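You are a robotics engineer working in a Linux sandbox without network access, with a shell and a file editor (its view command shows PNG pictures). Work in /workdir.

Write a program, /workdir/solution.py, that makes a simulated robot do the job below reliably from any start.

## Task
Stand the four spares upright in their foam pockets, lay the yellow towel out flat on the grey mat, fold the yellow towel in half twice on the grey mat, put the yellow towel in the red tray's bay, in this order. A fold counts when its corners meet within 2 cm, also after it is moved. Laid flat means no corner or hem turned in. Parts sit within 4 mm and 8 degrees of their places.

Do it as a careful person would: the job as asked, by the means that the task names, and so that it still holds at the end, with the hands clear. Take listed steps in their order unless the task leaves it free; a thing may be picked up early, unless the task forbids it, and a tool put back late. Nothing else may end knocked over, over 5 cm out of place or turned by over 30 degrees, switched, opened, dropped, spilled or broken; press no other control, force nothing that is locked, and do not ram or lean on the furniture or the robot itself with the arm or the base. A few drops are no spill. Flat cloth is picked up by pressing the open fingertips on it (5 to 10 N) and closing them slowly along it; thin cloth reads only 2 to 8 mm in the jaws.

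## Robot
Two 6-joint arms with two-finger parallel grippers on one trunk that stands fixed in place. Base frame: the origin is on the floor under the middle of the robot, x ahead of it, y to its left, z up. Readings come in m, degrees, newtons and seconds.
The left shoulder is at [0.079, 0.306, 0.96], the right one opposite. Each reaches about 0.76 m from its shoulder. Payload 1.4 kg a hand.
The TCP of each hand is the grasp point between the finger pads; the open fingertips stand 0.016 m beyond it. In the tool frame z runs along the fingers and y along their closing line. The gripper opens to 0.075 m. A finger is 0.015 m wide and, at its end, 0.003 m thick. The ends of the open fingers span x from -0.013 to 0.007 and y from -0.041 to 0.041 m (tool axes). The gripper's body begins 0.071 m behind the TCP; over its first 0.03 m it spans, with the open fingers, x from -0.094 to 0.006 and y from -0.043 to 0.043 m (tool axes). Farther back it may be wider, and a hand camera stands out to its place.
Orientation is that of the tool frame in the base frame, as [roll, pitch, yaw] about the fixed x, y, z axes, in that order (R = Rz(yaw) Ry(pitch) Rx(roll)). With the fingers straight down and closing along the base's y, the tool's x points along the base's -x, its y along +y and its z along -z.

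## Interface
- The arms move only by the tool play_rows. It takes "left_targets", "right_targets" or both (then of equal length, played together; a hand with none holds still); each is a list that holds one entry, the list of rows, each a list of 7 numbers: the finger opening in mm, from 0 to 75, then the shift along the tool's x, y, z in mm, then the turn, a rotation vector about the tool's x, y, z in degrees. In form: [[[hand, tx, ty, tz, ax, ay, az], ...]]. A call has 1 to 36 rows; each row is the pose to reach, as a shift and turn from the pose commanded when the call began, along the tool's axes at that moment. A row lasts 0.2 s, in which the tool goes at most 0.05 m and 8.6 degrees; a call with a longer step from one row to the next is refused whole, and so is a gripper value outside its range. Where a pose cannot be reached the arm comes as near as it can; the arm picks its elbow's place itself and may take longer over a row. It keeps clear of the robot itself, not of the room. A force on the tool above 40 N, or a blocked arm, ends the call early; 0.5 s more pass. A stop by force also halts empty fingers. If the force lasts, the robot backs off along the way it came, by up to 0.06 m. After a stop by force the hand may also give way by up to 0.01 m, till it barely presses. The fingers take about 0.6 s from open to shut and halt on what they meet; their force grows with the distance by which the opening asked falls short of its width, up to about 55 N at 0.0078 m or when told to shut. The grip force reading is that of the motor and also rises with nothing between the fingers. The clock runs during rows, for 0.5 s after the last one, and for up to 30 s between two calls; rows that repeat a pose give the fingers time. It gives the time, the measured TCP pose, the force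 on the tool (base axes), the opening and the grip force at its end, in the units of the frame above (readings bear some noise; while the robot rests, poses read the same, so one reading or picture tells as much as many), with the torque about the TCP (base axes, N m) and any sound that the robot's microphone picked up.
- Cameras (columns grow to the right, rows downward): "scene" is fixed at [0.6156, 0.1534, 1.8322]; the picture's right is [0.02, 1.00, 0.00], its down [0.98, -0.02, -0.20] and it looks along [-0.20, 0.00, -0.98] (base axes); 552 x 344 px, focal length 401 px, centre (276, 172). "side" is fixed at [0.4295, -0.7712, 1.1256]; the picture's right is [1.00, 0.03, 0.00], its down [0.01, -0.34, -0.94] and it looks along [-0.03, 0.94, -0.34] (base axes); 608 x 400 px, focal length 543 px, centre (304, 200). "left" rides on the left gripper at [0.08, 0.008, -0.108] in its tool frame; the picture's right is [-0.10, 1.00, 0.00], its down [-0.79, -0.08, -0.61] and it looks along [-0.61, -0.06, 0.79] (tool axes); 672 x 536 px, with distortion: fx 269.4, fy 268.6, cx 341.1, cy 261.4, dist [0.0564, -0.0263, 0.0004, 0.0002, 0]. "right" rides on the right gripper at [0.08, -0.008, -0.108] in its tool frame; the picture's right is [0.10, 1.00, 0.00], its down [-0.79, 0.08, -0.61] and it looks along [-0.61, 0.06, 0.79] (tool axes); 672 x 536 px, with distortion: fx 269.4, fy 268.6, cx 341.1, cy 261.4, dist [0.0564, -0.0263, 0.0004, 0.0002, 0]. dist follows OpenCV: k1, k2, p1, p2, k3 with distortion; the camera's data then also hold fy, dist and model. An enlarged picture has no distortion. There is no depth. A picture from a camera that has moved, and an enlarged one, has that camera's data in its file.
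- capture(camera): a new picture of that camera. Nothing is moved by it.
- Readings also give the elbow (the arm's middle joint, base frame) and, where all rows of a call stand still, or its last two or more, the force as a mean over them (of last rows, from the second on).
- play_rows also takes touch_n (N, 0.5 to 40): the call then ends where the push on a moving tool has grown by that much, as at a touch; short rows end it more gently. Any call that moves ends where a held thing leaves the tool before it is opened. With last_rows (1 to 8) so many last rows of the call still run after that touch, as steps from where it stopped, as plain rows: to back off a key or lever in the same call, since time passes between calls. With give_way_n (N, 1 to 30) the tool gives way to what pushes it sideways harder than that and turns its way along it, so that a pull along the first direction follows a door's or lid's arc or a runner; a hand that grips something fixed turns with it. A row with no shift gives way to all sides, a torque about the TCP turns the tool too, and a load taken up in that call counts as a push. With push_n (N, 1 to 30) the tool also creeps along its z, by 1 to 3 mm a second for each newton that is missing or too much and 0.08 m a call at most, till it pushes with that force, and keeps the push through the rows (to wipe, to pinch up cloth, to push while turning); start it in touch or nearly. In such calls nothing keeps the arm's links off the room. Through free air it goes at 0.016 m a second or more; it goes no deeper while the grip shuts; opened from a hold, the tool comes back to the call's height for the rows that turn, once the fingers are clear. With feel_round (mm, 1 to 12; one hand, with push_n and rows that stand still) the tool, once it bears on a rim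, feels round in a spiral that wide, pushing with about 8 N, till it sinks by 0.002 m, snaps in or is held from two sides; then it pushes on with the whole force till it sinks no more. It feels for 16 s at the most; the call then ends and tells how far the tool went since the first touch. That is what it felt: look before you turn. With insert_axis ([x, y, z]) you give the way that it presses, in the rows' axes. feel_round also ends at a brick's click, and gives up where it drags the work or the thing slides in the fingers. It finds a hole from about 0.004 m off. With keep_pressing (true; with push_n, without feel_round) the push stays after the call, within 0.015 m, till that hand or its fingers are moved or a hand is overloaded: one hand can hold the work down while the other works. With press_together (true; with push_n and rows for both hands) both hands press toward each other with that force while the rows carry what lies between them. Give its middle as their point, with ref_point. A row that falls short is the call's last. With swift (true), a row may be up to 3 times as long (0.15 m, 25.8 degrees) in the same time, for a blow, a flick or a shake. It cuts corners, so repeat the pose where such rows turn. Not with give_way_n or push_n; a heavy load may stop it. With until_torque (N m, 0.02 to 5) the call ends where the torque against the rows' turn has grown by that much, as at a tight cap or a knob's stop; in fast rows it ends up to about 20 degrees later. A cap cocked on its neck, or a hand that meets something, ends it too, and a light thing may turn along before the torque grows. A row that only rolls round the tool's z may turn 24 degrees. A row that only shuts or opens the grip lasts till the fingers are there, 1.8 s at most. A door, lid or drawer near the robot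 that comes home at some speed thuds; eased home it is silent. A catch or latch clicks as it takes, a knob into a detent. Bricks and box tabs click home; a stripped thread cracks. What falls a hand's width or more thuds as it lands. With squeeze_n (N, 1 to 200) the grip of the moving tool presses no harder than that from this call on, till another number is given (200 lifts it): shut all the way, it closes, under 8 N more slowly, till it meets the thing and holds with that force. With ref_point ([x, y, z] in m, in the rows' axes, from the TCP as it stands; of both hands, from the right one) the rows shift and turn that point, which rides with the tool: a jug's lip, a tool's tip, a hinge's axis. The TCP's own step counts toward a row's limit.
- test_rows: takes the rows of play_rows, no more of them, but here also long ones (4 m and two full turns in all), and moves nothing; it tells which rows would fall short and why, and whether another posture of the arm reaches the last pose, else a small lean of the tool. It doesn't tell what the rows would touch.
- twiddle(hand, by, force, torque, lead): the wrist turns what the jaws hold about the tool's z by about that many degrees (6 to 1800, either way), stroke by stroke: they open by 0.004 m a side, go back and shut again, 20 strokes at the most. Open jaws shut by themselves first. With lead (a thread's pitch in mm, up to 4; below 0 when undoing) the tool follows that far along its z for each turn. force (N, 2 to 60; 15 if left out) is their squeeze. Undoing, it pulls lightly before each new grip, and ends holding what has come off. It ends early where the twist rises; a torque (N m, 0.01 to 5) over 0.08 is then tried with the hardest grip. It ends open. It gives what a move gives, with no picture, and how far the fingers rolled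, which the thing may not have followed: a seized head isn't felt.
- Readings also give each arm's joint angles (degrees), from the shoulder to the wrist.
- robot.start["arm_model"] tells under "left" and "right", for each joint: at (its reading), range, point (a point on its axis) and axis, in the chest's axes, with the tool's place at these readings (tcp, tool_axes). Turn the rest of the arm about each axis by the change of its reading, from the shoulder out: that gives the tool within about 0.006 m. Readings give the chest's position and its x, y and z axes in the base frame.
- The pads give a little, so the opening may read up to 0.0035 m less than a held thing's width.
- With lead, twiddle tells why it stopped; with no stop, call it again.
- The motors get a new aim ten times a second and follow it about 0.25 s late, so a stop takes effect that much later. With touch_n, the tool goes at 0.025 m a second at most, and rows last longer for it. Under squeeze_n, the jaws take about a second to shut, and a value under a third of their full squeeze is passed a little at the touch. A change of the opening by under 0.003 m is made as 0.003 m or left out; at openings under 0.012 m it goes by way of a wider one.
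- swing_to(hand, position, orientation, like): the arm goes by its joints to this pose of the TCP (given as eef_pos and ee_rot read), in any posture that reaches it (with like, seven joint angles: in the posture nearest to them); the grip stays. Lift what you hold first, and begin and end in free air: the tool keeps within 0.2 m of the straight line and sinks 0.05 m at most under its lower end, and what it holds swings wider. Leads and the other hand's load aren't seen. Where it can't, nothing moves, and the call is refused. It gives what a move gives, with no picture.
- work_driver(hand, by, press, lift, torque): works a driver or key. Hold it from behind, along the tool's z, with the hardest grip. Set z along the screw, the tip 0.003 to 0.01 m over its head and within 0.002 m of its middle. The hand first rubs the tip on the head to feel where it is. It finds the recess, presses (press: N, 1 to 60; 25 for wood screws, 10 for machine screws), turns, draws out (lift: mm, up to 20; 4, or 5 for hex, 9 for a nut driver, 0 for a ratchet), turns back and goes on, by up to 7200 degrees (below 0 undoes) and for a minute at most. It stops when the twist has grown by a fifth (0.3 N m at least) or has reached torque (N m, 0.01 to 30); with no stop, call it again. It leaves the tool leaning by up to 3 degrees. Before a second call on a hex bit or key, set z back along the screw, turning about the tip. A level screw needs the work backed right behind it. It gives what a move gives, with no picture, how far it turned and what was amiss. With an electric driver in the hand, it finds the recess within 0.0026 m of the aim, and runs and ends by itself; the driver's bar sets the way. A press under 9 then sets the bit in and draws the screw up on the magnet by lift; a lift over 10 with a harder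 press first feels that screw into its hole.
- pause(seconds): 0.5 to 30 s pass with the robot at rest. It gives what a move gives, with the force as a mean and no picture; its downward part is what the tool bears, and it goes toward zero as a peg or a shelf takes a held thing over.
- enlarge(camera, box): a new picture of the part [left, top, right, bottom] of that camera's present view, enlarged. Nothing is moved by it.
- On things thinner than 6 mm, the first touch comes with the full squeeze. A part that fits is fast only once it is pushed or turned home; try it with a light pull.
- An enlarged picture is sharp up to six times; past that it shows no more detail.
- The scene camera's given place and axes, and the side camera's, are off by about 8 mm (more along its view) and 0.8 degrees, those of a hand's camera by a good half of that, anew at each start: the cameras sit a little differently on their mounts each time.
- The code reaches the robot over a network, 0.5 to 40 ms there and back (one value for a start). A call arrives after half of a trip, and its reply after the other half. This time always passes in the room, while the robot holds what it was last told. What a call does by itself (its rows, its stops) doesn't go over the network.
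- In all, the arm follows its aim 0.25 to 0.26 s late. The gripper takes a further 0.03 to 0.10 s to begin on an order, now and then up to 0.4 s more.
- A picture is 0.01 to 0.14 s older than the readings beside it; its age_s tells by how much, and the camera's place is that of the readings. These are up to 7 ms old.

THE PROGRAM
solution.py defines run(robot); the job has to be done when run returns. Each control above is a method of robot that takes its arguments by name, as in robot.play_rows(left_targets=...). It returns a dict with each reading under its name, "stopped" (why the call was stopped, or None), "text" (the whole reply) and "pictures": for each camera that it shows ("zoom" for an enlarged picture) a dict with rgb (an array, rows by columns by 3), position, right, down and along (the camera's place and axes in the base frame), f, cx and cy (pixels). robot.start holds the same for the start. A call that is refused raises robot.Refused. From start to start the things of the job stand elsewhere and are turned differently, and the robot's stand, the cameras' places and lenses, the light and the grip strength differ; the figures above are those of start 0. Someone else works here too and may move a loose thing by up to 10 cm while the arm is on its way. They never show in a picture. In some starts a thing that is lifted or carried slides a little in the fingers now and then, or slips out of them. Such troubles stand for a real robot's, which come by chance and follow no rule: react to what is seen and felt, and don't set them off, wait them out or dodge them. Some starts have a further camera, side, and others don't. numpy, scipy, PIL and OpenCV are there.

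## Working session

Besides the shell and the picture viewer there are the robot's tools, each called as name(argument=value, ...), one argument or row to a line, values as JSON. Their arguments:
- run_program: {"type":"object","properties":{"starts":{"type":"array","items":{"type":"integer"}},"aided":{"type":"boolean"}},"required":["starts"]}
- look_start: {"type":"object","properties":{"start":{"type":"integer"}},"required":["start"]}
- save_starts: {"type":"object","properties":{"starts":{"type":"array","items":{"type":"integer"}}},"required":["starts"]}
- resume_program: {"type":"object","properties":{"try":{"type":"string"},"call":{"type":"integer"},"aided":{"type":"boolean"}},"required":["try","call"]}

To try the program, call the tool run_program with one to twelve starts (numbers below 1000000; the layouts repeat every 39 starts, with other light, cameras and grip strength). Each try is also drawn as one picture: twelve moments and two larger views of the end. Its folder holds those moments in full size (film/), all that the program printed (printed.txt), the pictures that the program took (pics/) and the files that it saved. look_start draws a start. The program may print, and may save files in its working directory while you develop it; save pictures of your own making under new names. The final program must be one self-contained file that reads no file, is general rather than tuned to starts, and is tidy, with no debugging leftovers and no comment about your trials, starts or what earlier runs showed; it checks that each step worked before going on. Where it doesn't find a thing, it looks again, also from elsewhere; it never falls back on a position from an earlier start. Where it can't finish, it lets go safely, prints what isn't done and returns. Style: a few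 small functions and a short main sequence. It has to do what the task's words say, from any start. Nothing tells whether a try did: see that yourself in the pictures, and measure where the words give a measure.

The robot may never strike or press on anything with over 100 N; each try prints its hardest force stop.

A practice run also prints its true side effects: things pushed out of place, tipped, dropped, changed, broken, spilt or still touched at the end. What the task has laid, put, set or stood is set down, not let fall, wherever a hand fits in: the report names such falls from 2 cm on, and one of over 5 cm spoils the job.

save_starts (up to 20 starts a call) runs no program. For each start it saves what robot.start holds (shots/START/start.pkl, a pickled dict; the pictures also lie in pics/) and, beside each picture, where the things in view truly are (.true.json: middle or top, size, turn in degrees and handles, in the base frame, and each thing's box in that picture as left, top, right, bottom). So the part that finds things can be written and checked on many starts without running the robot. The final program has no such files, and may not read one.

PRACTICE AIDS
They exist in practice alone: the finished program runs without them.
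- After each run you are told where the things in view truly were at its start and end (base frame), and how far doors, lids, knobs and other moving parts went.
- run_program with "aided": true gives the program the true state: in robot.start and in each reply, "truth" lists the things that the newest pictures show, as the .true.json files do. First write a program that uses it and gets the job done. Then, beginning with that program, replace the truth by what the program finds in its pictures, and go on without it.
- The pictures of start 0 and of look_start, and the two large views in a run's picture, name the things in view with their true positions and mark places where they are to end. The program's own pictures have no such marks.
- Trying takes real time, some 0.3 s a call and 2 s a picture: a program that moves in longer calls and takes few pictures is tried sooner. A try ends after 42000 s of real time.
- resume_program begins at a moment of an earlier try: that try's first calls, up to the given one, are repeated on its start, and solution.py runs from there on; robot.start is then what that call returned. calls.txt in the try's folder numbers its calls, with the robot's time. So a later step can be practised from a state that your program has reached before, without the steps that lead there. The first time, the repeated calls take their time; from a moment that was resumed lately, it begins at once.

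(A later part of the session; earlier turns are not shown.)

```bash
cd /workdir; cat src/c_arm.py
```

```text
# ---------------------------------------------------------------- arms

JOINTS = [0, 1, 3, 4, 5, 6]
BACKLASH = np.radians([0.22, 0.0, 0.0, 0.2, 0.0, 0.47])
SLACK = np.radians([0.3, 1.25, 0.95, 0.8, 0.5, 0.5]) + BACKLASH  # how far a joint trails its command
STIFFNESS = np.array([80.0, 80.0, 80.0, 10.0, 10.0, 10.0])       # N m per radian


class Chain:
    """The kinematics of one arm, up to the middle between its fingertips."""

    def __init__(self, start, hand, error=np.zeros(12)):
        model, chest = start["arm_model"][hand], np.array(start["chest position"])
        points, axes = np.array(model["point"])[JOINTS] + chest, np.array(model["axis"])[JOINTS]
        tool = Rotation.from_matrix(np.transpose(model["tool_axes"])).as_matrix()
        self.home = np.radians(model["at"])[JOINTS] - error[:6]
        self.range = np.radians(model["range"])[JOINTS].T
        self.easy = self.range + np.radians([[4, 4, 30, 4, 4, 4], [-4] * 6])
        self.tip = shifted((model["tcp"] + chest + FINGERTIP * tool[:, 2], tool), error[6:], points[0])
        self.points = np.array([shifted((p, tool), error[6:], points[0])[0] for p in points])
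        self.axes = np.array([turn(error[9:]) @ unit(a) for a in axes])

    def pose(self, q):
        """The fingertip pose at these joint angles, and its Jacobian."""
        R, t, points, axes = np.eye(3), np.zeros(3), [], []
        for point, axis, angle in zip(self.points, self.axes, q - self.home):
            points.append(R @ point + t)
            axes.append(R @ axis)
            R = R @ turn(axis * angle)
            t = points[-1] - R @ point
        p = R @ self.tip[0] + t
        return (p, R @ self.tip[1]), np.c_[np.cross(axes, p - points), axes].T

    def solve(self, goal, q=None, limits=None):
        """Joint angles that reach the goal's position and, as nearly as the arm can, its orientation."""
        low, high = self.easy if limits is None else limits
        q = np.clip(self.guess(goal) if q is None else q, low, high)
        for weights in np.repeat([[1.0, 0.02], [1.0, 0.007]], 3, axis=1):
            for _ in range(30):
                (p, R), J = self.pose(q)
                error, J = weights * np.r_[goal[0] - p, angle_of(goal[1] @ R.T)], J * weights[:, None]
                for _ in range(4):
                    step = np.linalg.solve(J.T @ J + 0.005 * weights[3] ** 2 * np.eye(6), J.T @ error)
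                    blocked = ((q <= low) & (step < -1e-9)) | ((q >= high) & (step > 1e-9))
                    if not blocked.any():
                        break
                    J[:, blocked] = 0
                q = np.clip(q + step * min(1, 0.3 / (np.abs(step).max() + 1e-9)), low, high)
                if np.abs(step).max() < 3e-4:
                    break
        return q

    def guess(self, goal):
        q = np.radians([0.0, 45, 80, 50, 90, 0])
        q[0] = bearing(goal[0] - self.points[0]) * self.axes[0, 2]
        (_, R), J = self.pose(q)
        q[5] = angle_of(goal[1] @ R.T) @ J[3:, 5]
        return q


class Arm:
    """One arm: its readings, what it was last told, and what its camera has shown of its errors."""

    def __init__(self, start, hand):
        self.start, self.hand = start, hand
        self.stated = self.true = Chain(start, hand)
        self.base = self.stated.points[0]
        # Errors of the six joints, of the base's pose and of the camera's mount.
        self.error = np.zeros(18)
        self.doubt = spread([0.015] + [0.035] * 5, [0.015, 0.015, 0.004], [0.004, 0.004, 0.012],
                            [0.005] * 3, [0.006] * 3)
        self.play, self.strain, self.sag = np.zeros(6), np.zeros(6), np.radians([0, 0, -0.2, 0, 0, 0])
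        self.read(start)
        self.command, self.aim, self.q_seen = self.reading, self.pose, self.q
        self.opening = 0.075

    def read(self, reply):
        R = Rotation.from_euler("xyz", reply[self.hand + "_ee_rot"], degrees=True).as_matrix()
        self.reading = reply[self.hand + "_eef_pos"] + FINGERTIP * R[:, 2], R
        angles = np.radians(reply[self.hand + "_joint angles"])[JOINTS]
        self.q = self.stated.solve(self.reading, angles, self.stated.range) - self.play
        self.pose = self.true.pose(self.q)[0]
        self.width, self.squeeze = reply[self.hand + "_grip_width"], reply[self.hand + "_gripper_force"]
        self.force = np.array(reply[self.hand + "_force"])

    def nearest(self, goal):
        """The pose that the arm would take for this goal."""
        return self.true.pose(self.true.solve(goal))[0]

    def reaches(self, goal, slant=0.02):
        p, R = self.nearest(goal)
        return norm(p - goal[0]) < 0.002 and norm(angle_of(R @ goal[1].T)) < slant

    def commands(self, path, forces):
        """Poses to command so that the soft joints follow the path and press with these forces."""
        lag = self.stated.solve(self.command, self.q, self.stated.range) - self.q - self.strain - self.sag
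        lag = np.clip(lag, -1.6 * SLACK, 1.6 * SLACK)
        low, high, poses = np.minimum(-SLACK, lag), np.maximum(SLACK, lag), []
        for before, q, force in zip([self.q] + path, path, forces):
            lag = np.clip(lag + 12 * (q - before), low, high)
            self.strain = self.true.pose(q)[1][:3].T @ force / STIFFNESS
            told = np.clip(q + lag + self.strain + self.sag, *(self.stated.range + [[0.01], [-0.01]]))
            poses.append(self.stated.pose(told)[0])
        self.lag, self.play = lag, BACKLASH * np.clip(lag / SLACK, -1, 1)
        return poses

    def row(self, pose, opening):
        (p0, R0), (p, R) = self.command, pose
        shift = R0.T @ (p - p0 - FINGERTIP * (R - R0)[:, 2])
        return np.r_[opening * 1000, shift * 1000, np.degrees(angle_of(R0.T @ R))].tolist()

    def camera(self, picture):
        """The camera's believed pose, and how it depends on the errors."""
        (eye, axes), (p, R) = View.stated_pose(picture), self.reading
        mount = R.T @ (eye - p), R.T @ axes
        mount = shifted(mount, self.error[12:], mount[0])
        (p, R), J = self.true.pose(self.q)
        eye = p + R @ mount[0]
        slopes = np.c_[lever(eye - p) @ J, lever(eye - self.base), np.kron(np.eye(2), R)]
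        return (eye, R @ mount[1]), slopes

    def finger_offset(self, pictures):
        """How far from their stated place, in tool axes, the pictures show the ends of the open fingers."""
        view, (p, R) = View(pictures[-1]), self.reading
        light = cv2.GaussianBlur(np.float32([picture["rgb"] for picture in pictures]).max((0, 3)), (0, 0), 0.5)
        ends = np.array([p + R @ [0.007, side * (self.width / 2 + 0.0015), 0] for side in (-1, 1)])
        patch, found = np.stack(np.meshgrid(np.arange(-30, 30, 0.25), np.arange(-26, 36, 0.25)), -1), []
        for pixel in view.project(ends):
            values = view.sample(light, pixel + patch)
            blobs = ndimage.label(values < np.percentile(values, [4, 50]).mean())[0]
            rows, columns = np.nonzero(blobs == np.bincount(blobs[-1], blobs[-1] > 0).argmax())
            found.append(pixel + [patch[0, columns[rows < rows.min() + 6], 0].mean(), patch[rows.min(), 0, 1]])
        a, b = view.rays(found)
        depths = np.linalg.lstsq(np.c_[-a, b], ends[1] - ends[0], rcond=None)[0]
        return R.T @ (view.pose[0] + np.c_[a, b] @ depths / 2 - ends.mean(0))

    def learn_fingers(self, offset):
        slopes = np.c_[np.zeros((3, 12)), -lever(np.array([-0.075, 0, 0.124]))[:3]]
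        left_over = spread([0.0006] * 3)
        self.learn(slopes, slopes @ self.doubt @ slopes.T + left_over, offset - slopes @ self.error, left_over)

    def learn(self, slopes, prior, change, left_over):
        """Kalman update from a fit that began with this prior and ended at change with left_over doubt."""
        gain = self.doubt @ slopes.T @ np.linalg.inv(prior)
        self.error = self.error + gain @ change
        self.doubt = self.doubt - gain @ (prior - left_over) @ gain.T
        self.true = Chain(self.start, self.hand, self.error[:12])
        self.pose = self.true.pose(self.q)[0]


def lever(arm):
    """How a small shift and turn about a pivot move a point at this distance from it."""
    return np.block([[np.eye(3), np.cross(np.eye(3), arm).T], [np.zeros((3, 3)), np.eye(3)]])


def between(a, b, share):
    return a[0] + (b[0] - a[0]) * share, a[1] @ turn(angle_of(a[1].T @ b[1]) * share)


def around(base, a, b, share):
    """A point on the way from a to b, which is straight except where it would pass close to the base."""
    p = a + (b - a) * share
    out, least = at_height(p - base, 0), min(0.22, norm((a - base)[:2]), norm((b - base)[:2]))
    return p + unit(out) * max(0.0, least - norm(out))


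def rows_needed(a, b):
    return max(norm(b[0] - a[0]) / 0.046, norm(angle_of(a[1].T @ b[1])) / 0.146)


class Rig:
    """The robot: moves both arms in the frame of the bench, and takes located pictures."""

    def __init__(self, robot):
        self.robot = robot
        self.arm = {hand: Arm(robot.start, hand) for hand in HANDS}
        self.scene = robot.start["pictures"]["scene"]
        self.bench, self.things = None, []

    def call(self, control, **arguments):
        reply = getattr(self.robot, control)(**arguments)
        if "left_eef_pos" in reply:
            for arm in self.arm.values():
                arm.read(reply)
        self.last = reply  #dbg
        if "t" in reply: self.t = reply["t"]  #dbg
        if "truth" in reply: self.truth = {**getattr(self, "truth", {}), **{t["name"]: t for t in reply["truth"]}}  #dbg
        return reply

    def play(self, paths, openings=None, forces=None, **options):
        """Follows joint paths of equal length; returns why that was stopped, if it was."""
        count = len(next(iter(paths.values())))
        plans, rows = {}, {hand: [] for hand in paths}
        for hand, path in paths.items():
            arm = self.arm[hand]
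            push = np.broadcast_to((forces or {}).get(hand, 0.0), (count, 3))
            plans[hand] = [arm.command] + arm.commands(path, push)
            arm.aim = arm.true.pose(path[-1])[0]
        for i in range(count):
            parts = int(max(rows_needed(*plan[i:i + 2]) for plan in plans.values())) + 1
            for hand, plan in plans.items():
                opening = openings[hand][i] if openings else self.arm[hand].opening
                rows[hand] += [(between(*plan[i:i + 2], (k + 1) / parts), opening) for k in range(parts)]
        while rows[hand]:
            turned = [max(norm(self.arm[h].row(*rows[h][k])[4:]) for h in rows) for k in range(len(rows[hand]))]
            length = min(36, np.argmax(np.r_[turned, 180] > 165))
            batch, rows = {h: r[:length] for h, r in rows.items()}, {h: r[length:] for h, r in rows.items()}
            targets = {hand + "_targets": [[self.arm[hand].row(*r) for r in batch[hand]]] for hand in batch}
            reply = self.call("play_rows", **targets, **options)
            for hand in batch:
                arm = self.arm[hand]
                arm.command, arm.opening = batch[hand][-1]
                if reply["stopped"]:
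                    arm.command, arm.strain = arm.reading, np.zeros(6)
                elif any(key.startswith(hand + " hand out of reach") for key in reply):
                    arm.command, arm.strain = arm.stated.pose(arm.q + arm.lag + arm.sag)[0], np.zeros(6)
                    note("SHORT", hand, [v for k, v in reply.items() if "out of reach" in k])  #dbg
            if reply["stopped"]:
                note("STOP", reply["stopped"][:110])  #dbg
                break
        for hand in paths: a = self.arm[hand]; note(f"   t={reply['t']} {hand} p={a.pose[0]} e={np.round((a.pose[0] - a.aim[0]) * 1000, 1)} r={np.degrees(angle_of(a.pose[1] @ a.aim[1].T)).round(1)} tilt={np.degrees(np.arccos(-a.pose[1][2, 2])):.0f} F={a.force} w={a.width} g={a.squeeze} dq={np.degrees(a.q - paths[hand][-1]).round(1)}")  #dbg
        return reply["stopped"]

    def move(self, ways, step=0.04, swing=False, opening=None, **options):
        """Takes each hand through its poses: along straight lines, or round its base with swing."""
        ways = {hand: way if isinstance(way, list) else [way] for hand, way in ways.items()}
        paths = {hand: [self.arm[hand].q] for hand in ways}
        legs = list(zip(*ways.values()))
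        for goals in legs:
            ends = {}
            for hand, goal in zip(ways, goals):
                chain = self.arm[hand].true
                ends[hand] = [(q, chain.pose(q)[0]) for q in (paths[hand][-1], chain.solve(goal))]
            length = max(max(norm(b[0] - a[0]) / step, np.abs(q1 - q0).max() / 0.14)
                         for (q0, a), (q1, b) in ends.values())
            shares = np.linspace(0, 1, int(length) + 2)[1:]
            if goals is legs[-1] and length * step > 0.012:
                shares = np.r_[shares[:-1], 1 - shares[0] * np.array([0.4, 0.12, 0])]
            for hand, ((q0, a), (q1, b)) in ends.items():
                chain = self.arm[hand].true
                for share in shares:
                    q, p = q0 + (q1 - q0) * share, a[0] + (b[0] - a[0]) * share
                    if swing:
                        p = around(self.arm[hand].base, a[0], b[0], share)
                    paths[hand].append(chain.solve((p, chain.pose(q)[0][1]), q, chain.range))
        for hand in ways if opening is not None else ():
            self.arm[hand].opening = opening
        return self.play({hand: path[1:] for hand, path in paths.items()}, **options)

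    def travel(self, goals, height=TRAVEL, **options):
        """Goes up to a safe height, across, and down to the goals."""
        ways = {}
        for hand, (p, R) in goals.items():
            here, turned = self.arm[hand].pose
            ways[hand] = [(at_height(here, max(here[2], height)), turned), (at_height(p, max(p[2], height)), R), (p, R)]
        legs = [k for k in range(3) if k == 1 or any(
            norm(way[k][0] - (way[1][0] if k else self.arm[hand].pose[0])) > 0.005 for hand, way in ways.items())]
        return self.move({hand: [way[k] for k in legs] for hand, way in ways.items()}, 0.045, swing=True, **options)

    def settle(self, goals, tolerance=0.0015, tries=2):
        """Repeats the move until the hands have got there."""
        for _ in range(tries):
            off = {hand: goal for hand, goal in goals.items() if norm(self.arm[hand].pose[0] - goal[0]) > tolerance}
            if not off:
                return
            self.move(off)

    def lift(self, hands, height, **options):
        return self.move({h: (self.arm[h].pose[0] + height * Z, self.arm[h].aim[1]) for h in hands}, **options)

    def grip(self, hands, opening, **options):
        targets = {hand + "_targets": [[[opening * 1000] + [0.0] * 6]] for hand in hands}
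        reply = self.call("play_rows", **targets, **options)
        for hand in hands:
            arm = self.arm[hand]
            arm.opening = opening
            if reply["stopped"]:
                arm.command, arm.strain = arm.reading, np.zeros(6)
        note("   grip", reply["t"], [(self.arm[h].width, self.arm[h].squeeze) for h in hands], reply["stopped"])  #dbg

    def park(self, hands=HANDS):
        """Swings the hands aside, out of the scene camera's view of the bench."""
        ways = {}
        for hand in hands:
            out = heading({"left": 1.33, "right": -0.26}[hand])
            goal = at_height(self.arm[hand].base + 0.22 * out, 0.98)
            if norm(self.arm[hand].pose[0] - goal) > 0.02:
                ways[hand] = goal, hand_down(np.cross(Z, out))
        if ways:
            self.travel(ways)

    def look(self, hand):
        """A picture from a hand, located on the bench by its edges; this also corrects the arm's model."""
        arm = self.arm[hand]
        picture = self.call("capture", camera=hand)["pictures"][hand]
        drift = min(1.0, np.abs(arm.q - arm.q_seen).max() / 0.5)
        arm.doubt, arm.q_seen = arm.doubt + drift * spread([0.004] * 6, [0.001] * 3, [0] * 9), arm.q
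        pose, slopes = arm.camera(picture)
        prior = slopes @ arm.doubt @ slopes.T + spread([0.0005] * 3, [0.002] * 3)
        view, edges = View(picture, pose).classify(self.bench.grey_points()), self.bench.edges(pose[0])
        reaches = (48, 32, 20, 12, 6, 3) if np.trace(prior[3:, 3:]) > 0.03 ** 2 else (16, 10, 6, 3)
        change, left_over, support = fit_edges([view], lambda _, x: (shifted(pose, x, pose[0]), edges), prior, reaches)
        before = arm.pose  #dbg
        if support >= 20:
            arm.learn(slopes, prior, change, left_over)
            view.pose = shifted(pose, change, pose[0])
        note("   look", hand, support, "d", ((arm.pose[0] - before[0]) * 1000).round(1), np.degrees(change[3:]).round(1), "sd", (np.sqrt(np.diag(left_over))[:3] * 1000).round(1))  #dbg
        self.keep(picture, view, hand)  #dbg
        return view

    def get_bearings(self):
        """Finds the bench, and from above it where each hand and its fingertips truly are."""
        self.park()
        self.bench = Bench(self.call("capture", camera="scene")["pictures"]["scene"])
        offsets = {hand: [] for hand in HANDS}
        for ahead, aside, up, twist in ((-0.1, 0.16, 0.2, 0.3), (-0.05, 0.15, 0.13, -0.3), (-0.08, 0.15, 0.11, 0.1)):
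            middle = self.bench.mat.centre + [ahead, -0.03, up]
            self.move({h: (middle + SIDE[h] * aside * Y, hand_down(heading(np.pi / 2 - SIDE[h] * twist)))
                       for h in HANDS}, 0.045, swing=True, opening=0.075)
            for hand in HANDS:
                offsets[hand].append(self.arm[hand].finger_offset(View(self.look(hand).picture)))
        for hand in HANDS:
            self.arm[hand].learn_fingers(np.median(offsets[hand], 0))
            note("FINGERS", hand, (np.array(offsets[hand]) * 1000).round(1).tolist())  #dbg

    def enlarge(self, camera, view, centre, radius):
        """An enlarged picture of what a camera, located by this view, sees around a point."""
        pixels = view.project(centre + radius * np.r_[view.pose[1].T[:2], -view.pose[1].T[:2]])
        box = np.clip([pixels.min(0), pixels.max(0)], 0, view.limit + 1).round().astype(int)
        if (box[1] - box[0]).min() < 10:
            raise Trouble("a place is out of the camera's view")
        picture = self.call("enlarge", camera=camera, box=box.ravel().tolist())["pictures"]["zoom"]
        pose = view.pose[0], view.pose[1] @ View.stated_pose(view.picture)[1].T @ View.stated_pose(picture)[1]
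        closer = View(picture, pose)
        self.keep(picture, closer, "zoom" if camera == "scene" else "near")  #dbg
        return closer

    def overview(self, centre, radius):
        return self.enlarge("scene", View(self.scene, self.bench.eye), centre, radius).classify(self.bench.grey_points())

    def keep(self, picture, view, tag):  #dbg
        self.kept = getattr(self, "kept", 0) + 1  #dbg
        pickle.dump(dict(picture=picture, pose=view.pose, bench=dict(eye=self.bench.eye, **{n: (r.centre, r.yaw, r.size) for n, r in vars(self.bench).items() if isinstance(r, Rect)}), t=self.t, truth=getattr(self, "truth", None), arms={h: dict(pose=a.pose, reading=a.reading, width=a.width, error=a.error) for h, a in self.arm.items()}), open(f"v{self.kept:03d}_{tag}.pkl", "wb"))  #dbg
        note("   view", self.kept, tag)  #dbg
```

```bash
cd /workdir; cat src/d_room.py src/e_spare_sight.py src/f_outline.py
```

```text
# ---------------------------------------------------------------- room for the hands

def hand_points(opening):
    """Points on the outside of a hand, in tool axes from the middle between its fingertips."""
    points = [[0.087 + a, b, -0.133 + c] for a, b, c in 0.017 * np.r_[np.eye(3), -np.eye(3)]]
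    points += [[x, 0, -0.135] for x in (0.02, 0.045)]
    for up in (0.0, 0.008, 0.016, 0.026, 0.04, 0.056, 0.071):
        back, thick = np.interp(up, [0, 0.04, 0.058, 0.071], [0.009, 0.04, 0.06, 0.094]), 0.003 + 0.54 * up
        for x in np.linspace(0.007, -back, 2 + int(back / 0.012)):
            points += [[x, side * (opening / 2 + t), -up] for side in (-1, 1) for t in (0, thick / 2, thick)]
    points += [[x, y, -0.08] for x in (-0.094, -0.044, 0.006) for y in (-0.043, 0, 0.043)]
    points += [[-0.044 + 0.035 * a, 0.035 * b, -up] for a, b, _ in map(heading, range(6)) for up in (0.13, 0.19)]
    return np.array(points)


class Terrain:
    """A map of the heights on the bench."""

    STEP, MIDDLE, SIZE = 0.002, np.array([0.5, 0.1, TABLE]), (1.0, 1.6)

    def __init__(self, bench):
        self.grid = level_grid(self.MIDDLE, self.SIZE, self.STEP)
        self.tops = np.full(self.grid.shape[:2], TABLE, np.float32)
        for rect in (bench.board, bench.tray, bench.foam, bench.bay, Rect([0, 0, ROBOT_DECK], 0, (0.38, 0.88))):
            self.cover(rect.corners(), rect.centre[2])

    def cells(self, points):
        cells = np.rint((np.asarray(points)[..., :2] - self.grid[0, 0, :2]) / self.STEP).astype(np.int32)
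        return np.clip(cells, 0, np.subtract(self.tops.shape, 1), dtype=np.int32)

    def cover(self, points, top):
        cv2.fillConvexPoly(self.tops, cv2.convexHull(self.cells(points)[:, ::-1].copy()), float(top))

    def heap_up(self, view, colour, height):
        """Adds the heaps of cloth of this colour that a view shows."""
        mask = (view.classes_at(view.project(self.grid + 0.015 * Z)) & colour > 0).astype(np.uint8)
        mask = cv2.morphologyEx(mask, cv2.MORPH_CLOSE, np.ones((5, 5)))
        depth = cv2.distanceTransform(cv2.morphologyEx(mask, cv2.MORPH_OPEN, np.ones((13, 13))), cv2.DIST_L2, 3)
        self.tops = np.maximum(self.tops, TABLE + np.minimum(height, np.sqrt(depth * self.STEP * 2.2 * height)))

    def including(self, spares):
        terrain = copy.copy(self)
        terrain.tops = self.tops.copy()
        for points in (placed(spare.pose, spare.hull) for spare in spares if spare.pose):
            terrain.cover(points, points[:, 2].max())
        return terrain

    def at(self, points):
        cells = self.cells(points)
        return self.tops[cells[..., 0], cells[..., 1]]

    def gaps(self, points, margin=0.0):
        """How high points are above the highest ground within a margin."""
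        shifts = margin * np.array([X, Y, -X, -Y]) if margin else [0.0]
        return points[..., 2] - np.max([self.at(points + shift) for shift in shifts], 0)


# ---------------------------------------------------------------- finding the spares

POCKET_PLAY = 0.0016
HONEY = YELLOW | AMBER


def section(size):
    """32 points anticlockwise round a circle or, if the size's sides differ, a rectangle."""
    ring = np.array([heading(k * np.pi / 16) for k in range(32)])
    return ring / (1 if size[0] == size[1] else np.abs(ring).max(1, keepdims=True)) * [size[0], size[1], 0] / 2


def edge_rows(starts, ends, inner, outer):
    along = ends - starts
    return np.c_[starts + along / 2, along / np.linalg.norm(along, axis=1, keepdims=True), inner, outer]


def moved_edges(edges, pose):
    return np.c_[placed(pose, edges[:, :3]), edges[:, 3:6] @ pose[1].T, edges[:, 6:]]


def fit_pose(view, edges, pose, prior, reaches):
    """The pose near this one at which edge samples, given in its frame, fit the view; and the share that agrees."""
    def model(_, x):
        return view.pose, moved_edges(edges, shifted(pose, x, pose[0]))

    change, _, support = fit_edges([view], model, prior, reaches)
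    return shifted(pose, change, pose[0]), support / len(edges)


class Spare:
    """A spare: its shape as a mesh of coloured faces, the place of its pocket, and where it was last seen.

    Its surfaces run from the middle of its foot to that of its top, each to a share of its width and height."""

    def __init__(self, name, size, pocket, mark, surfaces, crest=0.0):
        self.name, self.size, self.pocket, self.mark = name, np.array(size), pocket, mark
        self.round, self.pose, self.seated = size[0] == size[1], None, False
        profile, colours = [np.zeros(2)], []
        for width, height, colour in surfaces:
            count = int(norm((profile[-1] - (width, height)) * [size[1] / 2, size[2]]) / 0.005) + 1
            profile += list(np.linspace(profile[-1], (width, height), count + 1)[1:])
            colours += [[colour] * 32] * count
        mesh = np.array([section(size) * width + (height - 0.5) * size[2] * Z for width, height in profile])
        self.quads = np.array([mesh[:-1], np.roll(mesh[:-1], -1, 1), np.roll(mesh[1:], -1, 1), mesh[1:]])
        self.middles = self.quads.mean(0)
        self.normals = np.cross(self.quads[2] - self.quads[0], self.quads[3] - self.quads[1]) / 2
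        self.sure = np.array(colours)
        self.maybe = np.select([self.sure == 0, self.sure == HONEY], [ANY, HONEY | WOOD], self.sure)
        self.hull = np.vstack([section(size)[::2] + up * Z for up in np.linspace(-0.5, 0.5, 4) * size[2]])
        self.hull = np.vstack([self.hull, (size[2] / 2 + crest) * Z])

    def match(self, view, centres, turns):
        """For each pose, the area of the faces that show in their colours less that of those that don't."""
        middles, normals = (v.reshape(-1, 3)[::3] for v in (self.middles, self.normals))
        sure, maybe = self.sure.ravel()[::3], self.maybe.ravel()[::3]
        sight = (view.pose[0] - centres)[:, None] @ turns - middles
        area = ((sight * normals).sum(2) / np.linalg.norm(sight, axis=2)).clip(0)
        classes = view.classes_at(view.project(centres[:, None] + middles @ turns.transpose(0, 2, 1)))
        return (area * (1 * (classes & sure > 0) - (classes & (maybe | UNSEEN) == 0))).sum(1), area @ (sure > 0)

    def likeness(self, view, pose):
        gain, area = self.match(view, pose[0][None], pose[1][None])
        return gain[0] / area[0]

    def search(self, view, seed, ground):
        """The pose, resting on the ground near the seed, that best matches the view's colours."""
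        random = np.random.default_rng(0)
        leans = random.choice([0, 0.33, np.pi / 2, np.pi], 800, p=[0.25, 0.25, 0.42, 0.08])
        spins, azimuths = random.integers(0, 4, 800) * np.pi / 2, random.uniform(0, 2 * np.pi, 800)
        turns = Rotation.from_euler("zxz", np.c_[spins, leans, azimuths]).as_matrix()
        centres = seed + random.normal(0, 0.007, (800, 3))
        for scatter in (1.0, 0.8, 0.5, 0.35, 0.2, 0):
            centres[:, 2] -= ground.gaps(centres[:, None] + self.hull @ turns.transpose(0, 2, 1)).min(1)
            fits = self.match(view, centres, turns)[0] * (1 + 0.02 * turns[:, 2, 2])
            best = np.tile(np.argsort(-fits)[:20], 14)
            nudges = random.normal(0, scatter, (280, 6)) * (np.arange(280) >= 20)[:, None]
            centres = centres[best] + 0.003 * nudges[:, :3]
            turns = Rotation.from_rotvec(0.15 * nudges[:, 3:]).as_matrix() @ turns[best]
            turns[-40:] *= [1, -1, -1]
        return centres[0], turns[0]

    def edges(self, eye):
        """Samples of the outline and of the borders between colours, as seen from an eye in the spare's frame."""
        facing, rows = ((eye - self.middles) * self.normals).sum(2) > 0, []
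        for k, shift in enumerate(((1, 0), (0, -1), (-1, 0), (0, 1))):
            starts, ends = self.quads[k], self.quads[(k + 1) % 4]
            open_to, sure, maybe = (np.roll(v, shift, (0, 1)) for v in (facing, self.sure, self.maybe))
            shown = facing & (self.sure > 0) & (starts != ends).any(2) & (~open_to | (sure > 0) & (sure != self.sure))
            outer = np.where(open_to, maybe, ANY & ~self.sure)
            rows.append(edge_rows(starts[shown], ends[shown], self.maybe[shown], outer[shown]))
        return np.vstack(rows)

    def fit(self, view, pose, doubt=0.003):
        """The pose near this one at which the spare's edges fit a close view."""
        pixel = norm(view.pose[0] - pose[0]) / view.focal[0]
        for reaches in (np.array([1.2, 0.7]) * doubt / pixel + 2, (6, 4, 3)):
            edges = self.edges(placed(inverse(pose), view.pose[0]))
            pose, _ = fit_pose(view, edges, pose, spread([doubt] * 3, [40 * doubt] * 3), np.int32(reaches))
        return pose

    def find(self, view, ground, near=None, others=()):
        """Looks for the spare near a point or, without one, all over the view; tells whether it was found."""
        best = 0.45, None
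        for seed in [near] if near is not None else self.seeds(view, others):
            pose = self.search(view, seed, ground)
            ring = view.classes_at(view.project(pose[0] + section((0.09, 0.09))))
            likeness = self.likeness(view, pose) - 0.8 * np.mean(ring & np.bitwise_or.reduce(self.mark) > 0)
            note("   find", self.name, seed, pose[0], round(np.degrees(tilt(pose[1][:, 2]))), round(likeness, 2))  #dbg
            if likeness > best[0] and all(norm(pose[0] - other) > 0.022 for other in others):
                best = likeness, pose
            if best[0] > 0.8:
                break
        self.pose = best[1]
        return self.pose is not None

    def seeds(self, view, others):
        """The places where the spare's marking colour stands out most."""
        grid = level_grid([0.5, 0.1, TABLE + 0.03], (0.66, 1.2), 0.003)
        mask = (view.classes_at(view.project(grid)) & self.mark > 0).astype(np.float32)
        peaks = cv2.GaussianBlur(mask, (0, 0), 3.5) - 1.5 * cv2.GaussianBlur(mask, (0, 0), 12)
        for _ in range(4):
            for point in others:
                peaks[np.linalg.norm((grid - point)[..., :2], axis=2) < 0.025] = -1
            others = [grid.reshape(-1, 3)[peaks.argmax()]]
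            yield others[0]

    def seat(self, foam):
        """The spare's pose in its pocket."""
        return at_height(foam.point(0, self.pocket), POCKET_FLOOR + self.size[2] / 2), foam.axes


def make_spares():
    return [Spare("crimp box", (0.052, 0.028, 0.032), -0.028, GREEN, [(1, 0, GREEN), (1, 1, GREEN), (0, 1, GREEN)]),
            Spare("flux jar", (0.042, 0.042, 0.034), 0.030, WHITE,
                  [(1, 0, HONEY), (1, 0.74, HONEY), (1, 1, WHITE), (0, 1, WHITE)]),
            Spare("solder reel", (0.036, 0.036, 0.034), 0.084, BLUE,
                  [(1, 0, BLUE), (1, 0.07, BLUE), (1, 0.8, 0), (1, 0.93, ANY & ~BLUE), (1, 1, BLUE), (0, 1, BLUE)]),
            Spare("capacitor", (0.030, 0.030, 0.048), -0.082, WHITE,
                  [(1, 0, WHITE), (1, 1, WHITE), (0.87, 1, WHITE), (0, 1, DARK)], crest=0.008)]


# ---------------------------------------------------------------- the towel's outline

TOWEL_SIZE = (0.275, 0.37)
LAYER = 0.003


class Corner:
    """A point of the outline, the two edges that leave it, and how far it is from a crisp right angle."""

    def __init__(self, point, edges, flaw):
        self.point, self.edges, self.flaw = point, edges, flaw
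        self.inward = unit(edges[0] + edges[1])


class Outline:
    """The outline of the towel in a view, as points every 2 mm, anticlockwise."""

    def __init__(self, view, height=TABLE + LAYER):
        mask = cv2.morphologyEx((view.classes == YELLOW).astype(np.uint8), cv2.MORPH_OPEN, np.ones((3, 3)))
        mask = cv2.resize(cv2.GaussianBlur(mask * 255, (0, 0), 0.7), None, fx=3, fy=3)
        contours = cv2.findContours((mask > 128).astype(np.uint8), cv2.RETR_EXTERNAL, cv2.CHAIN_APPROX_NONE)[0]
        if not contours:
            raise Trouble("the towel is not in view")
        pixels = (max(contours, key=cv2.contourArea)[:, 0] - 1) / 3
        ring = ndimage.gaussian_filter1d(view.on_level(pixels, height), 2, axis=0, mode="wrap")
        area = np.cross(ring, np.roll(ring, -1, 0))[:, 2].sum() / 2
        ring, self.area = ring[::int(np.sign(area))], abs(area)
        way = np.r_[0, np.cumsum(np.linalg.norm(np.diff(ring, axis=0), axis=1))]
        self.points = np.transpose([np.interp(np.arange(0, way[-1], 0.002), way, c) for c in ring.T])
        self.view, self.centre = view, self.points.mean(0)

    def corners(self):
        """The outline's jutting points, the crispest first."""
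        def edge(sign):
            near, middle, far = (np.roll(self.points, -sign * k, 0) for k in (3, 11, 20))
            along = (far - near) / np.linalg.norm(far - near, axis=1, keepdims=True).clip(1e-6)
            return along, sum(np.abs(np.cross(along, p - near)[:, 2]) for p in (middle, self.points))

        (ahead, bend_ahead), (behind, bend_behind) = edge(1), edge(-1)
        angle = np.arctan2(np.cross(ahead, behind)[:, 2], (ahead * behind).sum(1)) % (2 * np.pi)
        flaw = np.abs(angle - np.pi / 2) / 0.3 + (bend_ahead + bend_behind) / 0.006
        best = (flaw == ndimage.minimum_filter1d(flaw, 21, mode="wrap")) & (angle < 2.6)
        found = [Corner(self.points[i], (ahead[i], behind[i]), flaw[i]) for i in np.flatnonzero(best)]
        return sorted(found, key=lambda corner: corner.flaw)

    def tip(self, outward):
        return self.points[(self.points @ outward).argmax()]

    def nearest(self, point):
        return self.points[np.linalg.norm(self.points - point, axis=1).argmin()]

    def box(self):
        """The smallest rectangle round the outline, with its first axis nearest to x."""
        centre, size, degrees = cv2.minAreaRect(self.points[:, :2].astype(np.float32) * 1000)
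        quarters = round(degrees / 90)
        size = np.roll(size, quarters) / 1000
        return Rect([*np.divide(centre, 1000), self.centre[2]], np.radians(degrees - 90 * quarters), size)

    def exposure(self, corner, edge):
        """How much of the hem that leaves a corner along this edge can be followed in the picture, from 0 to 1."""
        along, aside = np.arange(0.02, 0.2, 0.002), np.arange(-22, 23) * 0.001
        grid = corner.point + along[:, None, None] * edge + aside[None, :, None] * np.cross(Z, edge)
        tone = self.view.sample(self.view.tone, self.view.project(grid))
        shade = ndimage.gaussian_filter(tone[..., 2] + 0.3 * tone[..., 1], (2.5, 0.5))
        line, step = np.abs(shade - ndimage.median_filter(shade, (1, 13))), np.abs(np.gradient(shade, axis=1))
        total = -300 * np.abs(aside)
        for i, evidence in enumerate(np.minimum(np.maximum(line, 2 * step) / 0.07, 1)):
            total = evidence + (np.maximum(total, ndimage.maximum_filter1d(total, 3) - 0.3) if i % 2 else total)
        return total.max() / len(along)
```

```bash
cd /workdir; cat src/g_cloth.py src/h_towel.py
```

```text
# ---------------------------------------------------------------- taking cloth

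INSET = 0.014  # how far from a corner its hem is pinched


class Pinch:
    """A way to take a hem: one finger on the mat outside it, the other pressing on the cloth, tab beyond it.

    The hand's camera is to point to the side of camera if it can. In a steady pinch the hand follows the
    closing, so that the pressing finger keeps its place and shifts no layer of the cloth."""

    def __init__(self, rig, hand, hem, inward, camera=None, layers=1, tab=0.024, steady=False, cost=0.0):
        arm, gap = rig.arm[hand], 0.011
        self.hand, self.tab, self.steady, self.opening, self.cost = hand, tab, steady, tab + gap, np.inf
        self.hem, self.inward = at_height(hem, TABLE), unit(at_height(inward, 0))
        self.hem[2] = floor = float(heights(rig.bench, self.hem + 0.01 * self.inward))
        camera = arm.base - self.hem if camera is None else camera
        ways = []
        for closing in (self.inward, -self.inward):
            for pitch in np.radians([0, 8, -8, 16, -16, 24, -24, 32, -32, 40]):
                for lean in np.radians([0, 6, 12]):
                    wrong_side = hand_down(closing)[:, 0] @ camera < 0
                    ways.append((cost + abs(pitch) + 3 * lean + wrong_side, closing, pitch, lean))
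        for price, closing, pitch, lean in sorted(ways, key=lambda way: way[0]):
            lean += np.arctan2(layers * LAYER, tab)
            R = turn(np.cross(self.inward, Z) * lean) @ hand_down(closing, pitch)
            height = floor + np.sin(lean) * self.opening / 2 + abs(np.sin(pitch)) * 0.008
            pose = at_height(self.hem + self.inward * (tab - gap) / 2, height), R
            if headroom(rig.bench, pose, self.opening, rig.things) > 0.002 and arm.reaches(pose):
                self.cost, self.pose, self.closing = price, pose, closing
                break


def hem_pinch(rig, hand, corner, edge, **options):
    """The pinch of one of a corner's edges, close to the corner."""
    inward = corner.inward - edge * (corner.inward @ edge)
    return Pinch(rig, hand, corner.point + INSET * edge, inward, **options)


def corner_pinch(rig, hand, corner):
    """The easiest way for this hand to take the corner."""
    ways = [Pinch(rig, hand, corner.point, corner.inward, tab=0.03)]
    if ways[0].cost > 0.3:
        ways += [hem_pinch(rig, hand, corner, edge, cost=0.15) for edge in corner.edges]
    return min(ways, key=lambda pinch: pinch.cost)


def holds_cloth(arm):
    return arm.opening == 0 and arm.width > 0.0009


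def check_hold(rig, hands):
    if not all(holds_cloth(rig.arm[hand]) for hand in hands):
        raise Trouble("the towel is not in the fingers")


def close_on_cloth(rig, pinches, force=7.0):
    """Presses the open fingers down and closes them slowly."""
    steps = int((max(pinch.opening for pinch in pinches) - 0.014) / 0.004) + 1
    press = np.r_[0.5, 0.85, np.linspace(0.9, 1.1, steps + 4)][:, None] * -force * Z
    paths, openings = {}, {}
    for pinch in pinches:
        arm, (p, R) = rig.arm[pinch.hand], pinch.pose
        low = at_height(p, min(p[2], arm.pose[0][2]) - 0.0015)
        widths = np.r_[[pinch.opening] * 2, np.linspace(pinch.opening, 0.014, steps + 1), 0, 0, 0]
        follow = pinch.steady * (pinch.opening - np.maximum(widths, 0.006)) / 2
        paths[pinch.hand] = [arm.true.solve((low + s * pinch.inward, R), arm.q, arm.true.range) for s in follow]
        openings[pinch.hand] = widths
    rig.play(paths, openings, {hand: press for hand in paths})
    rig.grip(list(paths), 0.0)


def take(rig, *pinches):
    """Carries out pinches and lifts the cloth a little."""
    if any(pinch.cost == np.inf for pinch in pinches):
        raise Trouble("the towel's hem cannot be reached")
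    hands = [pinch.hand for pinch in pinches]

    def above(height):
        return {pinch.hand: (pinch.pose[0] + height * Z, pinch.pose[1]) for pinch in pinches}

    for pinch in pinches:
        rig.arm[pinch.hand].opening = pinch.opening
        note("pinch", pinch.hand, pinch.hem, pinch.inward, round(pinch.cost, 2), pinch.steady, pinch.tab)  #dbg
    rig.travel(above(0.06))
    for hand in hands:
        rig.look(hand)
    rig.move(above(0.02), step=0.025)
    rig.settle(above(0.02), 0.003, 1)
    if any(norm(rig.arm[hand].pose[0] - goal[0]) > 0.012 for hand, goal in above(0.02).items()):
        raise Trouble("the hand did not get to the towel's hem")
    rig.move(above(0.0), step=0.007)
    if LOOKS and pinches[0].steady: [rig.look(hand) for hand in hands]  #dbg
    close_on_cloth(rig, pinches)
    if LOOKS and pinches[0].steady: [rig.look(hand) for hand in hands]; glance(rig, "closed")  #dbg
    rig.move({p.hand: (rig.arm[p.hand].pose[0] + 0.03 * Z + 0.018 * p.inward, p.pose[1]) for p in pinches}, 0.015)
    if not all(holds_cloth(rig.arm[hand]) for hand in hands):
        rig.move(above(0.012), step=0.015)
        let_go(rig, {pinch.hand: -pinch.inward for pinch in pinches})
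        raise Trouble("the pinch missed the towel")


def carry(rig, ways, step=0.03):
    rig.move(ways, step)
    check_hold(rig, ways)


def let_go(rig, outward):
    """Opens the hands a little and takes them up and outward, so that the ends that they held lie down."""
    rig.grip(list(outward), max(rig.arm[hand].width for hand in outward) + 0.013)
    ways = {}
    for hand, direction in outward.items():
        p, R = rig.arm[hand].pose[0], rig.arm[hand].aim[1]
        ways[hand] = [(p + out * direction + up * Z, R) for out, up in ((0.008, 0.014), (0.02, 0.035), (0.02, 0.06))]
    rig.move(ways, step=0.015)


def put_down(rig):
    """Lowers whatever part of the towel is still held onto the middle of the mat, and lets go."""
    holding = [hand for hand in HANDS if holds_cloth(rig.arm[hand])]
    for hand in holding[:1]:
        rig.grip([OTHER[hand]], 0.03)
        rig.park([OTHER[hand]])
        (p, R), goal = rig.arm[hand].pose, work_centre(rig) + 0.08 * SIDE[hand] * Y
        rig.move({hand: [(at_height(p, max(p[2], TABLE + 0.25)), R), (work_centre(rig) + 0.25 * Z, R),
                         (goal + 0.025 * Z, R)]})
        let_go(rig, {hand: SIDE[hand] * Y})


def work_centre(rig):
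    """Where the towel is to lie: on the mat, between the tray and the board, as near the robot as there is room."""
    bench = rig.bench
    near = max(0.30, bench.mat.corners()[:, 0].min() + 0.02)
    y = (bench.tray.corners()[:, 1].max() + bench.board.corners()[:, 1].min()) / 2
    return np.array([near + TOWEL_SIZE[0] / 2, y, TABLE])


def see_towel(rig, free=HANDS):
    """Parks the free hands and finds the towel's outline, first in a wide view and then in a close one."""
    rig.park(free)
    centre = Outline(rig.overview(work_centre(rig), 0.5)).box().centre
    outline = Outline(rig.overview(centre, 0.26))
    report(rig, outline)  #dbg
    return outline


# ---------------------------------------------------------------- spreading the towel

DIAGONAL = norm(TOWEL_SIZE)


def take_any_corner(rig, outline, tried):
    """Takes the crispest corner that a hand can reach and that has not been tried; returns the hand."""
    for corner in outline.corners()[:8]:
        if all(norm(corner.point - point) > 0.02 for point in tried):
            pinches = [corner_pinch(rig, hand, corner) for hand in HANDS]
            pinch = min(pinches, key=lambda way: way.cost + 0.5 * (way.hand == "left"))
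            if pinch.cost < np.inf:
                tried.append(corner.point)
                take(rig, pinch)
                tried.clear()
                return pinch.hand
    tried.clear()
    raise Trouble("no corner of the towel can be reached")


def take_second_corner(rig, holder, choose):
    """While one hand holds the towel, the other takes the corner that choose finds; tells whether it did."""
    for _ in range(3):
        corner = choose(see_towel(rig, [OTHER[holder]]))
        pinch = corner and corner_pinch(rig, OTHER[holder], corner)
        if not pinch or pinch.cost == np.inf:
            break
        try:
            take(rig, pinch)
            return True
        except Trouble as trouble:
            note("TROUBLE", trouble)  #dbg
            check_hold(rig, [holder])
    note("TROUBLE no second corner")  #dbg
    return False


def take_lowest_corner(rig, holder):
    """Hangs the towel from one hand, trails its lowest corner on the mat, and takes that with the other."""
    arm, way = rig.arm[holder], unit([0.22, 0.26 * SIDE[holder], 0])
    start = work_centre(rig) - 0.09 * X - 0.14 * SIDE[holder] * Y
    start[1] += SIDE[holder] * max(0.0, norm((start - arm.base)[:2]) - 0.62) * 1.2
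    R = hand_down(way * SIDE[holder])
    rise = [(at_height(arm.pose[0], max(arm.pose[0][2], TABLE + 0.12)), arm.aim[1]),
            (at_height(work_centre(rig), TABLE + 0.3), R), (start + (DIAGONAL + 0.015) * Z, R)]
    trail = [(start + a * way + (DIAGONAL - b) * Z, R) for a, b in ((0.08, 0.04), (0.2, 0.13), (0.36, 0.31))]
    rig.park([OTHER[holder]])
    carry(rig, {holder: rise}, step=0.04)
    carry(rig, {holder: trail})
    return take_second_corner(rig, holder, lambda outline: min(
        outline.corners(), key=lambda corner: corner.point @ way + 0.015 * min(corner.flaw, 4)))


def long_hem(outline, end):
    """The corner whose long hem runs to this end of the towel's diagonal, with that hem's exposure."""
    found = [(0.0, None)]
    for corner in outline.corners():
        line = at_height(end - corner.point, 0)
        edge = max(corner.edges, key=lambda e: e @ line)
        if corner.flaw < 3 and 0.28 < norm(line) < 0.41 and edge @ unit(line) > 0.9 and line[0] > 0.08:
            found.append((outline.exposure(corner, edge), corner))
    note("hems", end, [(round(s, 2), c.point[:2].round(3).tolist()) for s, c in found[1:]])  #dbg
    return max(found, key=lambda pair: pair[0])


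def take_upper_flap(rig, line):
    """Lays down the towel that hangs by its diagonal, and changes one grip for the corner of the upper flap.

    Returns the hand that kept its grip, and whether the other has the corner."""
    line.lay(0.2, 0.055, lean=0.35)
    outline = see_towel(rig, [])
    holder = max(HANDS, key=lambda hand: long_hem(outline, rig.arm[hand].pose[0])[0])
    rig.grip([OTHER[holder]], 0.03)
    return holder, take_second_corner(rig, holder, lambda seen: long_hem(seen, rig.arm[holder].pose[0])[1])


def take_long_side(rig, outline):
    """Takes both ends of a long side if the towel lies nearly open; tells whether it did."""
    corners, pairs = outline.corners() if outline.area > 0.65 * np.prod(TOWEL_SIZE) else [], []
    for a in corners:
        for b in corners:
            line = a.point - b.point
            if line[1] > 0.15 and -0.07 < norm(line) - TOWEL_SIZE[1] < 0.02:
                along = {"left": max(a.edges, key=lambda e: -e @ line), "right": max(b.edges, key=lambda e: e @ line)}
                if min(-along["left"] @ unit(line), along["right"] @ unit(line)) > 0.88:
                    pinches = [hem_pinch(rig, hand, corner, along[hand], camera=-along[hand])
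                               for hand, corner in zip(HANDS, (a, b))]
                    pairs.append((a.flaw + b.flaw + 3 * sum(pinch.cost for pinch in pinches), pinches))
    cost, pinches = min(pairs, key=lambda pair: pair[0], default=(np.inf, None))
    if cost < 12:
        take(rig, *pinches)
    return cost < 12


class Line:
    """The towel hanging from both hands, pulled taut between them."""

    def __init__(self, rig):
        self.rig, self.centre = rig, work_centre(rig) - TOWEL_SIZE[0] / 2 * X
        line = rig.arm["left"].pose[0] - rig.arm["right"].pose[0]
        square = turn(Z * (np.pi / 2 - bearing(line)))
        self.turns = {hand: hand_down(square @ rig.arm[hand].aim[1][:, 1]) for hand in HANDS}
        self.span, top = max(0.2, norm(line) - 0.02), TOWEL_SIZE[0] + 0.02
        rising = {hand: (at_height(arm.pose[0], max(arm.pose[0][2], TABLE + 0.12)), arm.aim[1])
                  for hand, arm in rig.arm.items()}
        carry(rig, {hand: [rising[hand], self.pose(hand, -0.02, top)] for hand in HANDS})
        while self.span < DIAGONAL and self.gap() > self.span - 0.011:
            self.span += 0.022
            carry(rig, {hand: self.pose(hand, -0.02, top) for hand in HANDS})
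        note("stretch", round(self.span, 3), round(self.gap(), 3))  #dbg
        self.span = self.gap() - 0.003

    def gap(self):
        return norm(self.rig.arm["left"].pose[0] - self.rig.arm["right"].pose[0])

    def pose(self, hand, ahead, height, lean=0.0):
        place = self.centre + [ahead, SIDE[hand] * self.span / 2, height]
        return place, turn(-SIDE[hand] * lean * X) @ self.turns[hand]

    def lay(self, depth, end_height, lean=0.0):
        """Draws the hands away from the robot and down, so that cloth of this depth settles behind them."""
        way = [(-0.05, depth + 0.02), (0.01, depth - 0.015), (0.55 * depth, 0.48 * depth),
               (depth - 0.02, 0.022 + end_height, lean), (depth, end_height, lean)]
        carry(self.rig, {hand: [self.pose(hand, *point) for point in way] for hand in HANDS})


def find_long_side(rig, holder):
    """From a hold anywhere on the towel, works on until the hands hold a long side; returns its line."""
    for _ in range(6):
        if not take_lowest_corner(rig, holder):
            continue
        line = Line(rig)
        if line.span > 0.39:
            holder, taken = take_upper_flap(rig, line)
            if not taken:
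                continue
            line = Line(rig)
        if 0.315 < line.span < 0.385:
            return line
        rig.grip([holder], 0.03)
        holder = OTHER[holder]
    raise Trouble("no long side of the towel was found")


def spread_towel(rig, outline, tried):
    """Hangs the towel up by a long side and lays it out on the mat."""
    line = Line(rig) if take_long_side(rig, outline) else find_long_side(rig, take_any_corner(rig, outline, tried))
    line.lay(TOWEL_SIZE[0] - 0.02, 0.008)
    let_go(rig, {hand: X for hand in HANDS})


def lies_flat(rig, outline):
    """Whether the towel shows as its full rectangle, with four crisp corners, on the mat and square to the robot."""
    box, corners = outline.box(), outline.corners()[:4]
    missing = max(min(norm(corner.point - point) for corner in corners) for point in box.corners())
    note("flat?", box.size, round(np.degrees(box.yaw), 1), round(outline.area / np.prod(TOWEL_SIZE), 3), round(missing, 4), [round(c.flaw, 1) for c in corners], rig.bench.mat.outside(outline.points).max().round(4), box.centre - work_centre(rig))  #dbg
    return (outline.area > 0.985 * np.prod(TOWEL_SIZE) and missing < 0.017 and corners[-1].flaw < 1.7
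            and abs(box.yaw) < 0.14 and np.abs(box.size - TOWEL_SIZE - 0.006).max() < 0.014
            and rig.bench.mat.outside(outline.points).max() < 0.003)


# ---------------------------------------------------------------- folding and stowing

def fold_over(rig, outline, across, sides, inset, layers, tab, flop):
    """Takes a hem near the corner on each hand's side, and lays these corners on the ones across from them."""
    pinches, corners = [], {}
    for hand, side in sides.items():
        start, end = corners[hand] = outline.tip(side - across), outline.tip(side + across)
        pinches.append(Pinch(rig, hand, outline.nearest(start - inset * side), end - start, layers=layers, tab=tab,
                             camera=side if len(sides) == 2 else None, steady=True))
    take(rig, *pinches)
    lifted, ways, ends = Outline(rig.overview(work_centre(rig), 0.24)), {}, {}
    glance(rig, "lifted")  #dbg
    for pinch in pinches:
        side, (start, end) = sides[pinch.hand], corners[pinch.hand]
        if norm(lifted.tip(side + across) - end) < 0.025:
            end = lifted.tip(side + across)
        a, R = pinch.hem + tab * pinch.inward, hand_down(pinch.closing)
        b = a + end - start - (2 * (a - start) @ pinch.inward + flop) * pinch.inward + 0.002 * (len(sides) - 1) * side
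        arc = ((0.2, 0.26), (0.5, 0.43), (0.78, 0.27), (0.95, 0.14))
        ways[pinch.hand] = [(a + (b - a) * along + norm(b - a) * up * Z, R) for along, up in arc]
        ends[pinch.hand] = b + (0.005 + 2 * layers * LAYER) * Z, R
        note("FOLD", pinch.hand, "start", rel(rig, start), "end", rel(rig, corners[pinch.hand][1]), rel(rig, end), "a", rel(rig, a), "b", rel(rig, b), "w", rig.arm[pinch.hand].width)  #dbg
    carry(rig, ways, step=0.025)
    for hand in ends:
        rig.look(hand)
    carry(rig, ends, step=0.01)
    rig.settle(ends, 0.004, 1)
    if LOOKS: [rig.look(hand) for hand in ends]; glance(rig, "placed")  #dbg
    let_go(rig, {pinch.hand: pinch.inward for pinch in pinches})


def fold_away(rig, outline):
    """Folds the near long side onto the far one."""
    ahead, left, _ = outline.box().axes.T
    fold_over(rig, outline, ahead, {"left": left, "right": -left}, INSET, 1, P["tab1"], 0.005)


def fold_across(rig, outline):
    """Folds the left end of the strip onto the right one."""
    ahead, left, _ = outline.box().axes.T
    fold_over(rig, outline, -left, {"left": ahead}, P["inset2"], 2, P["tab2"], 0.004)


def stow(rig, outline):
    """Takes the folded towel by its near edge and lays it in the bay."""
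    box, bay = outline.box(), rig.bench.bay
    pinch = Pinch(rig, "right", box.point(-box.size[0] / 2, 0), box.axes[:, 0], -Y, 4, P["tab3"], steady=True)
    take(rig, pinch)
    R, depth = hand_down(turn(Z * (bay.yaw - box.yaw)) @ pinch.closing), box.size[0] - pinch.tab
    high, near = depth + 0.055, pinch.tab - box.size[0] / 2
    carry(rig, {"right": [(pinch.hem + [0.075, 0, 0.08], R), (pinch.hem + [0.11, 0, high], R),
                          (bay.point(near + depth - 0.01, 0, high), R)]}, step=0.025)
    if LOOKS: rig.look("right"); glance(rig, "hanging")  #dbg
    way = ((depth - 0.02, depth + 0.01), (0.55 * depth, 0.75 * depth), (0.015, 0.04), (0, 0.02))
    carry(rig, {"right": [(bay.point(near + a, 0, up), R) for a, up in way]}, step=0.02)
    if LOOKS: rig.look("right"); glance(rig, "placed")  #dbg
    let_go(rig, {"right": -bay.axes[:, 0]})
```

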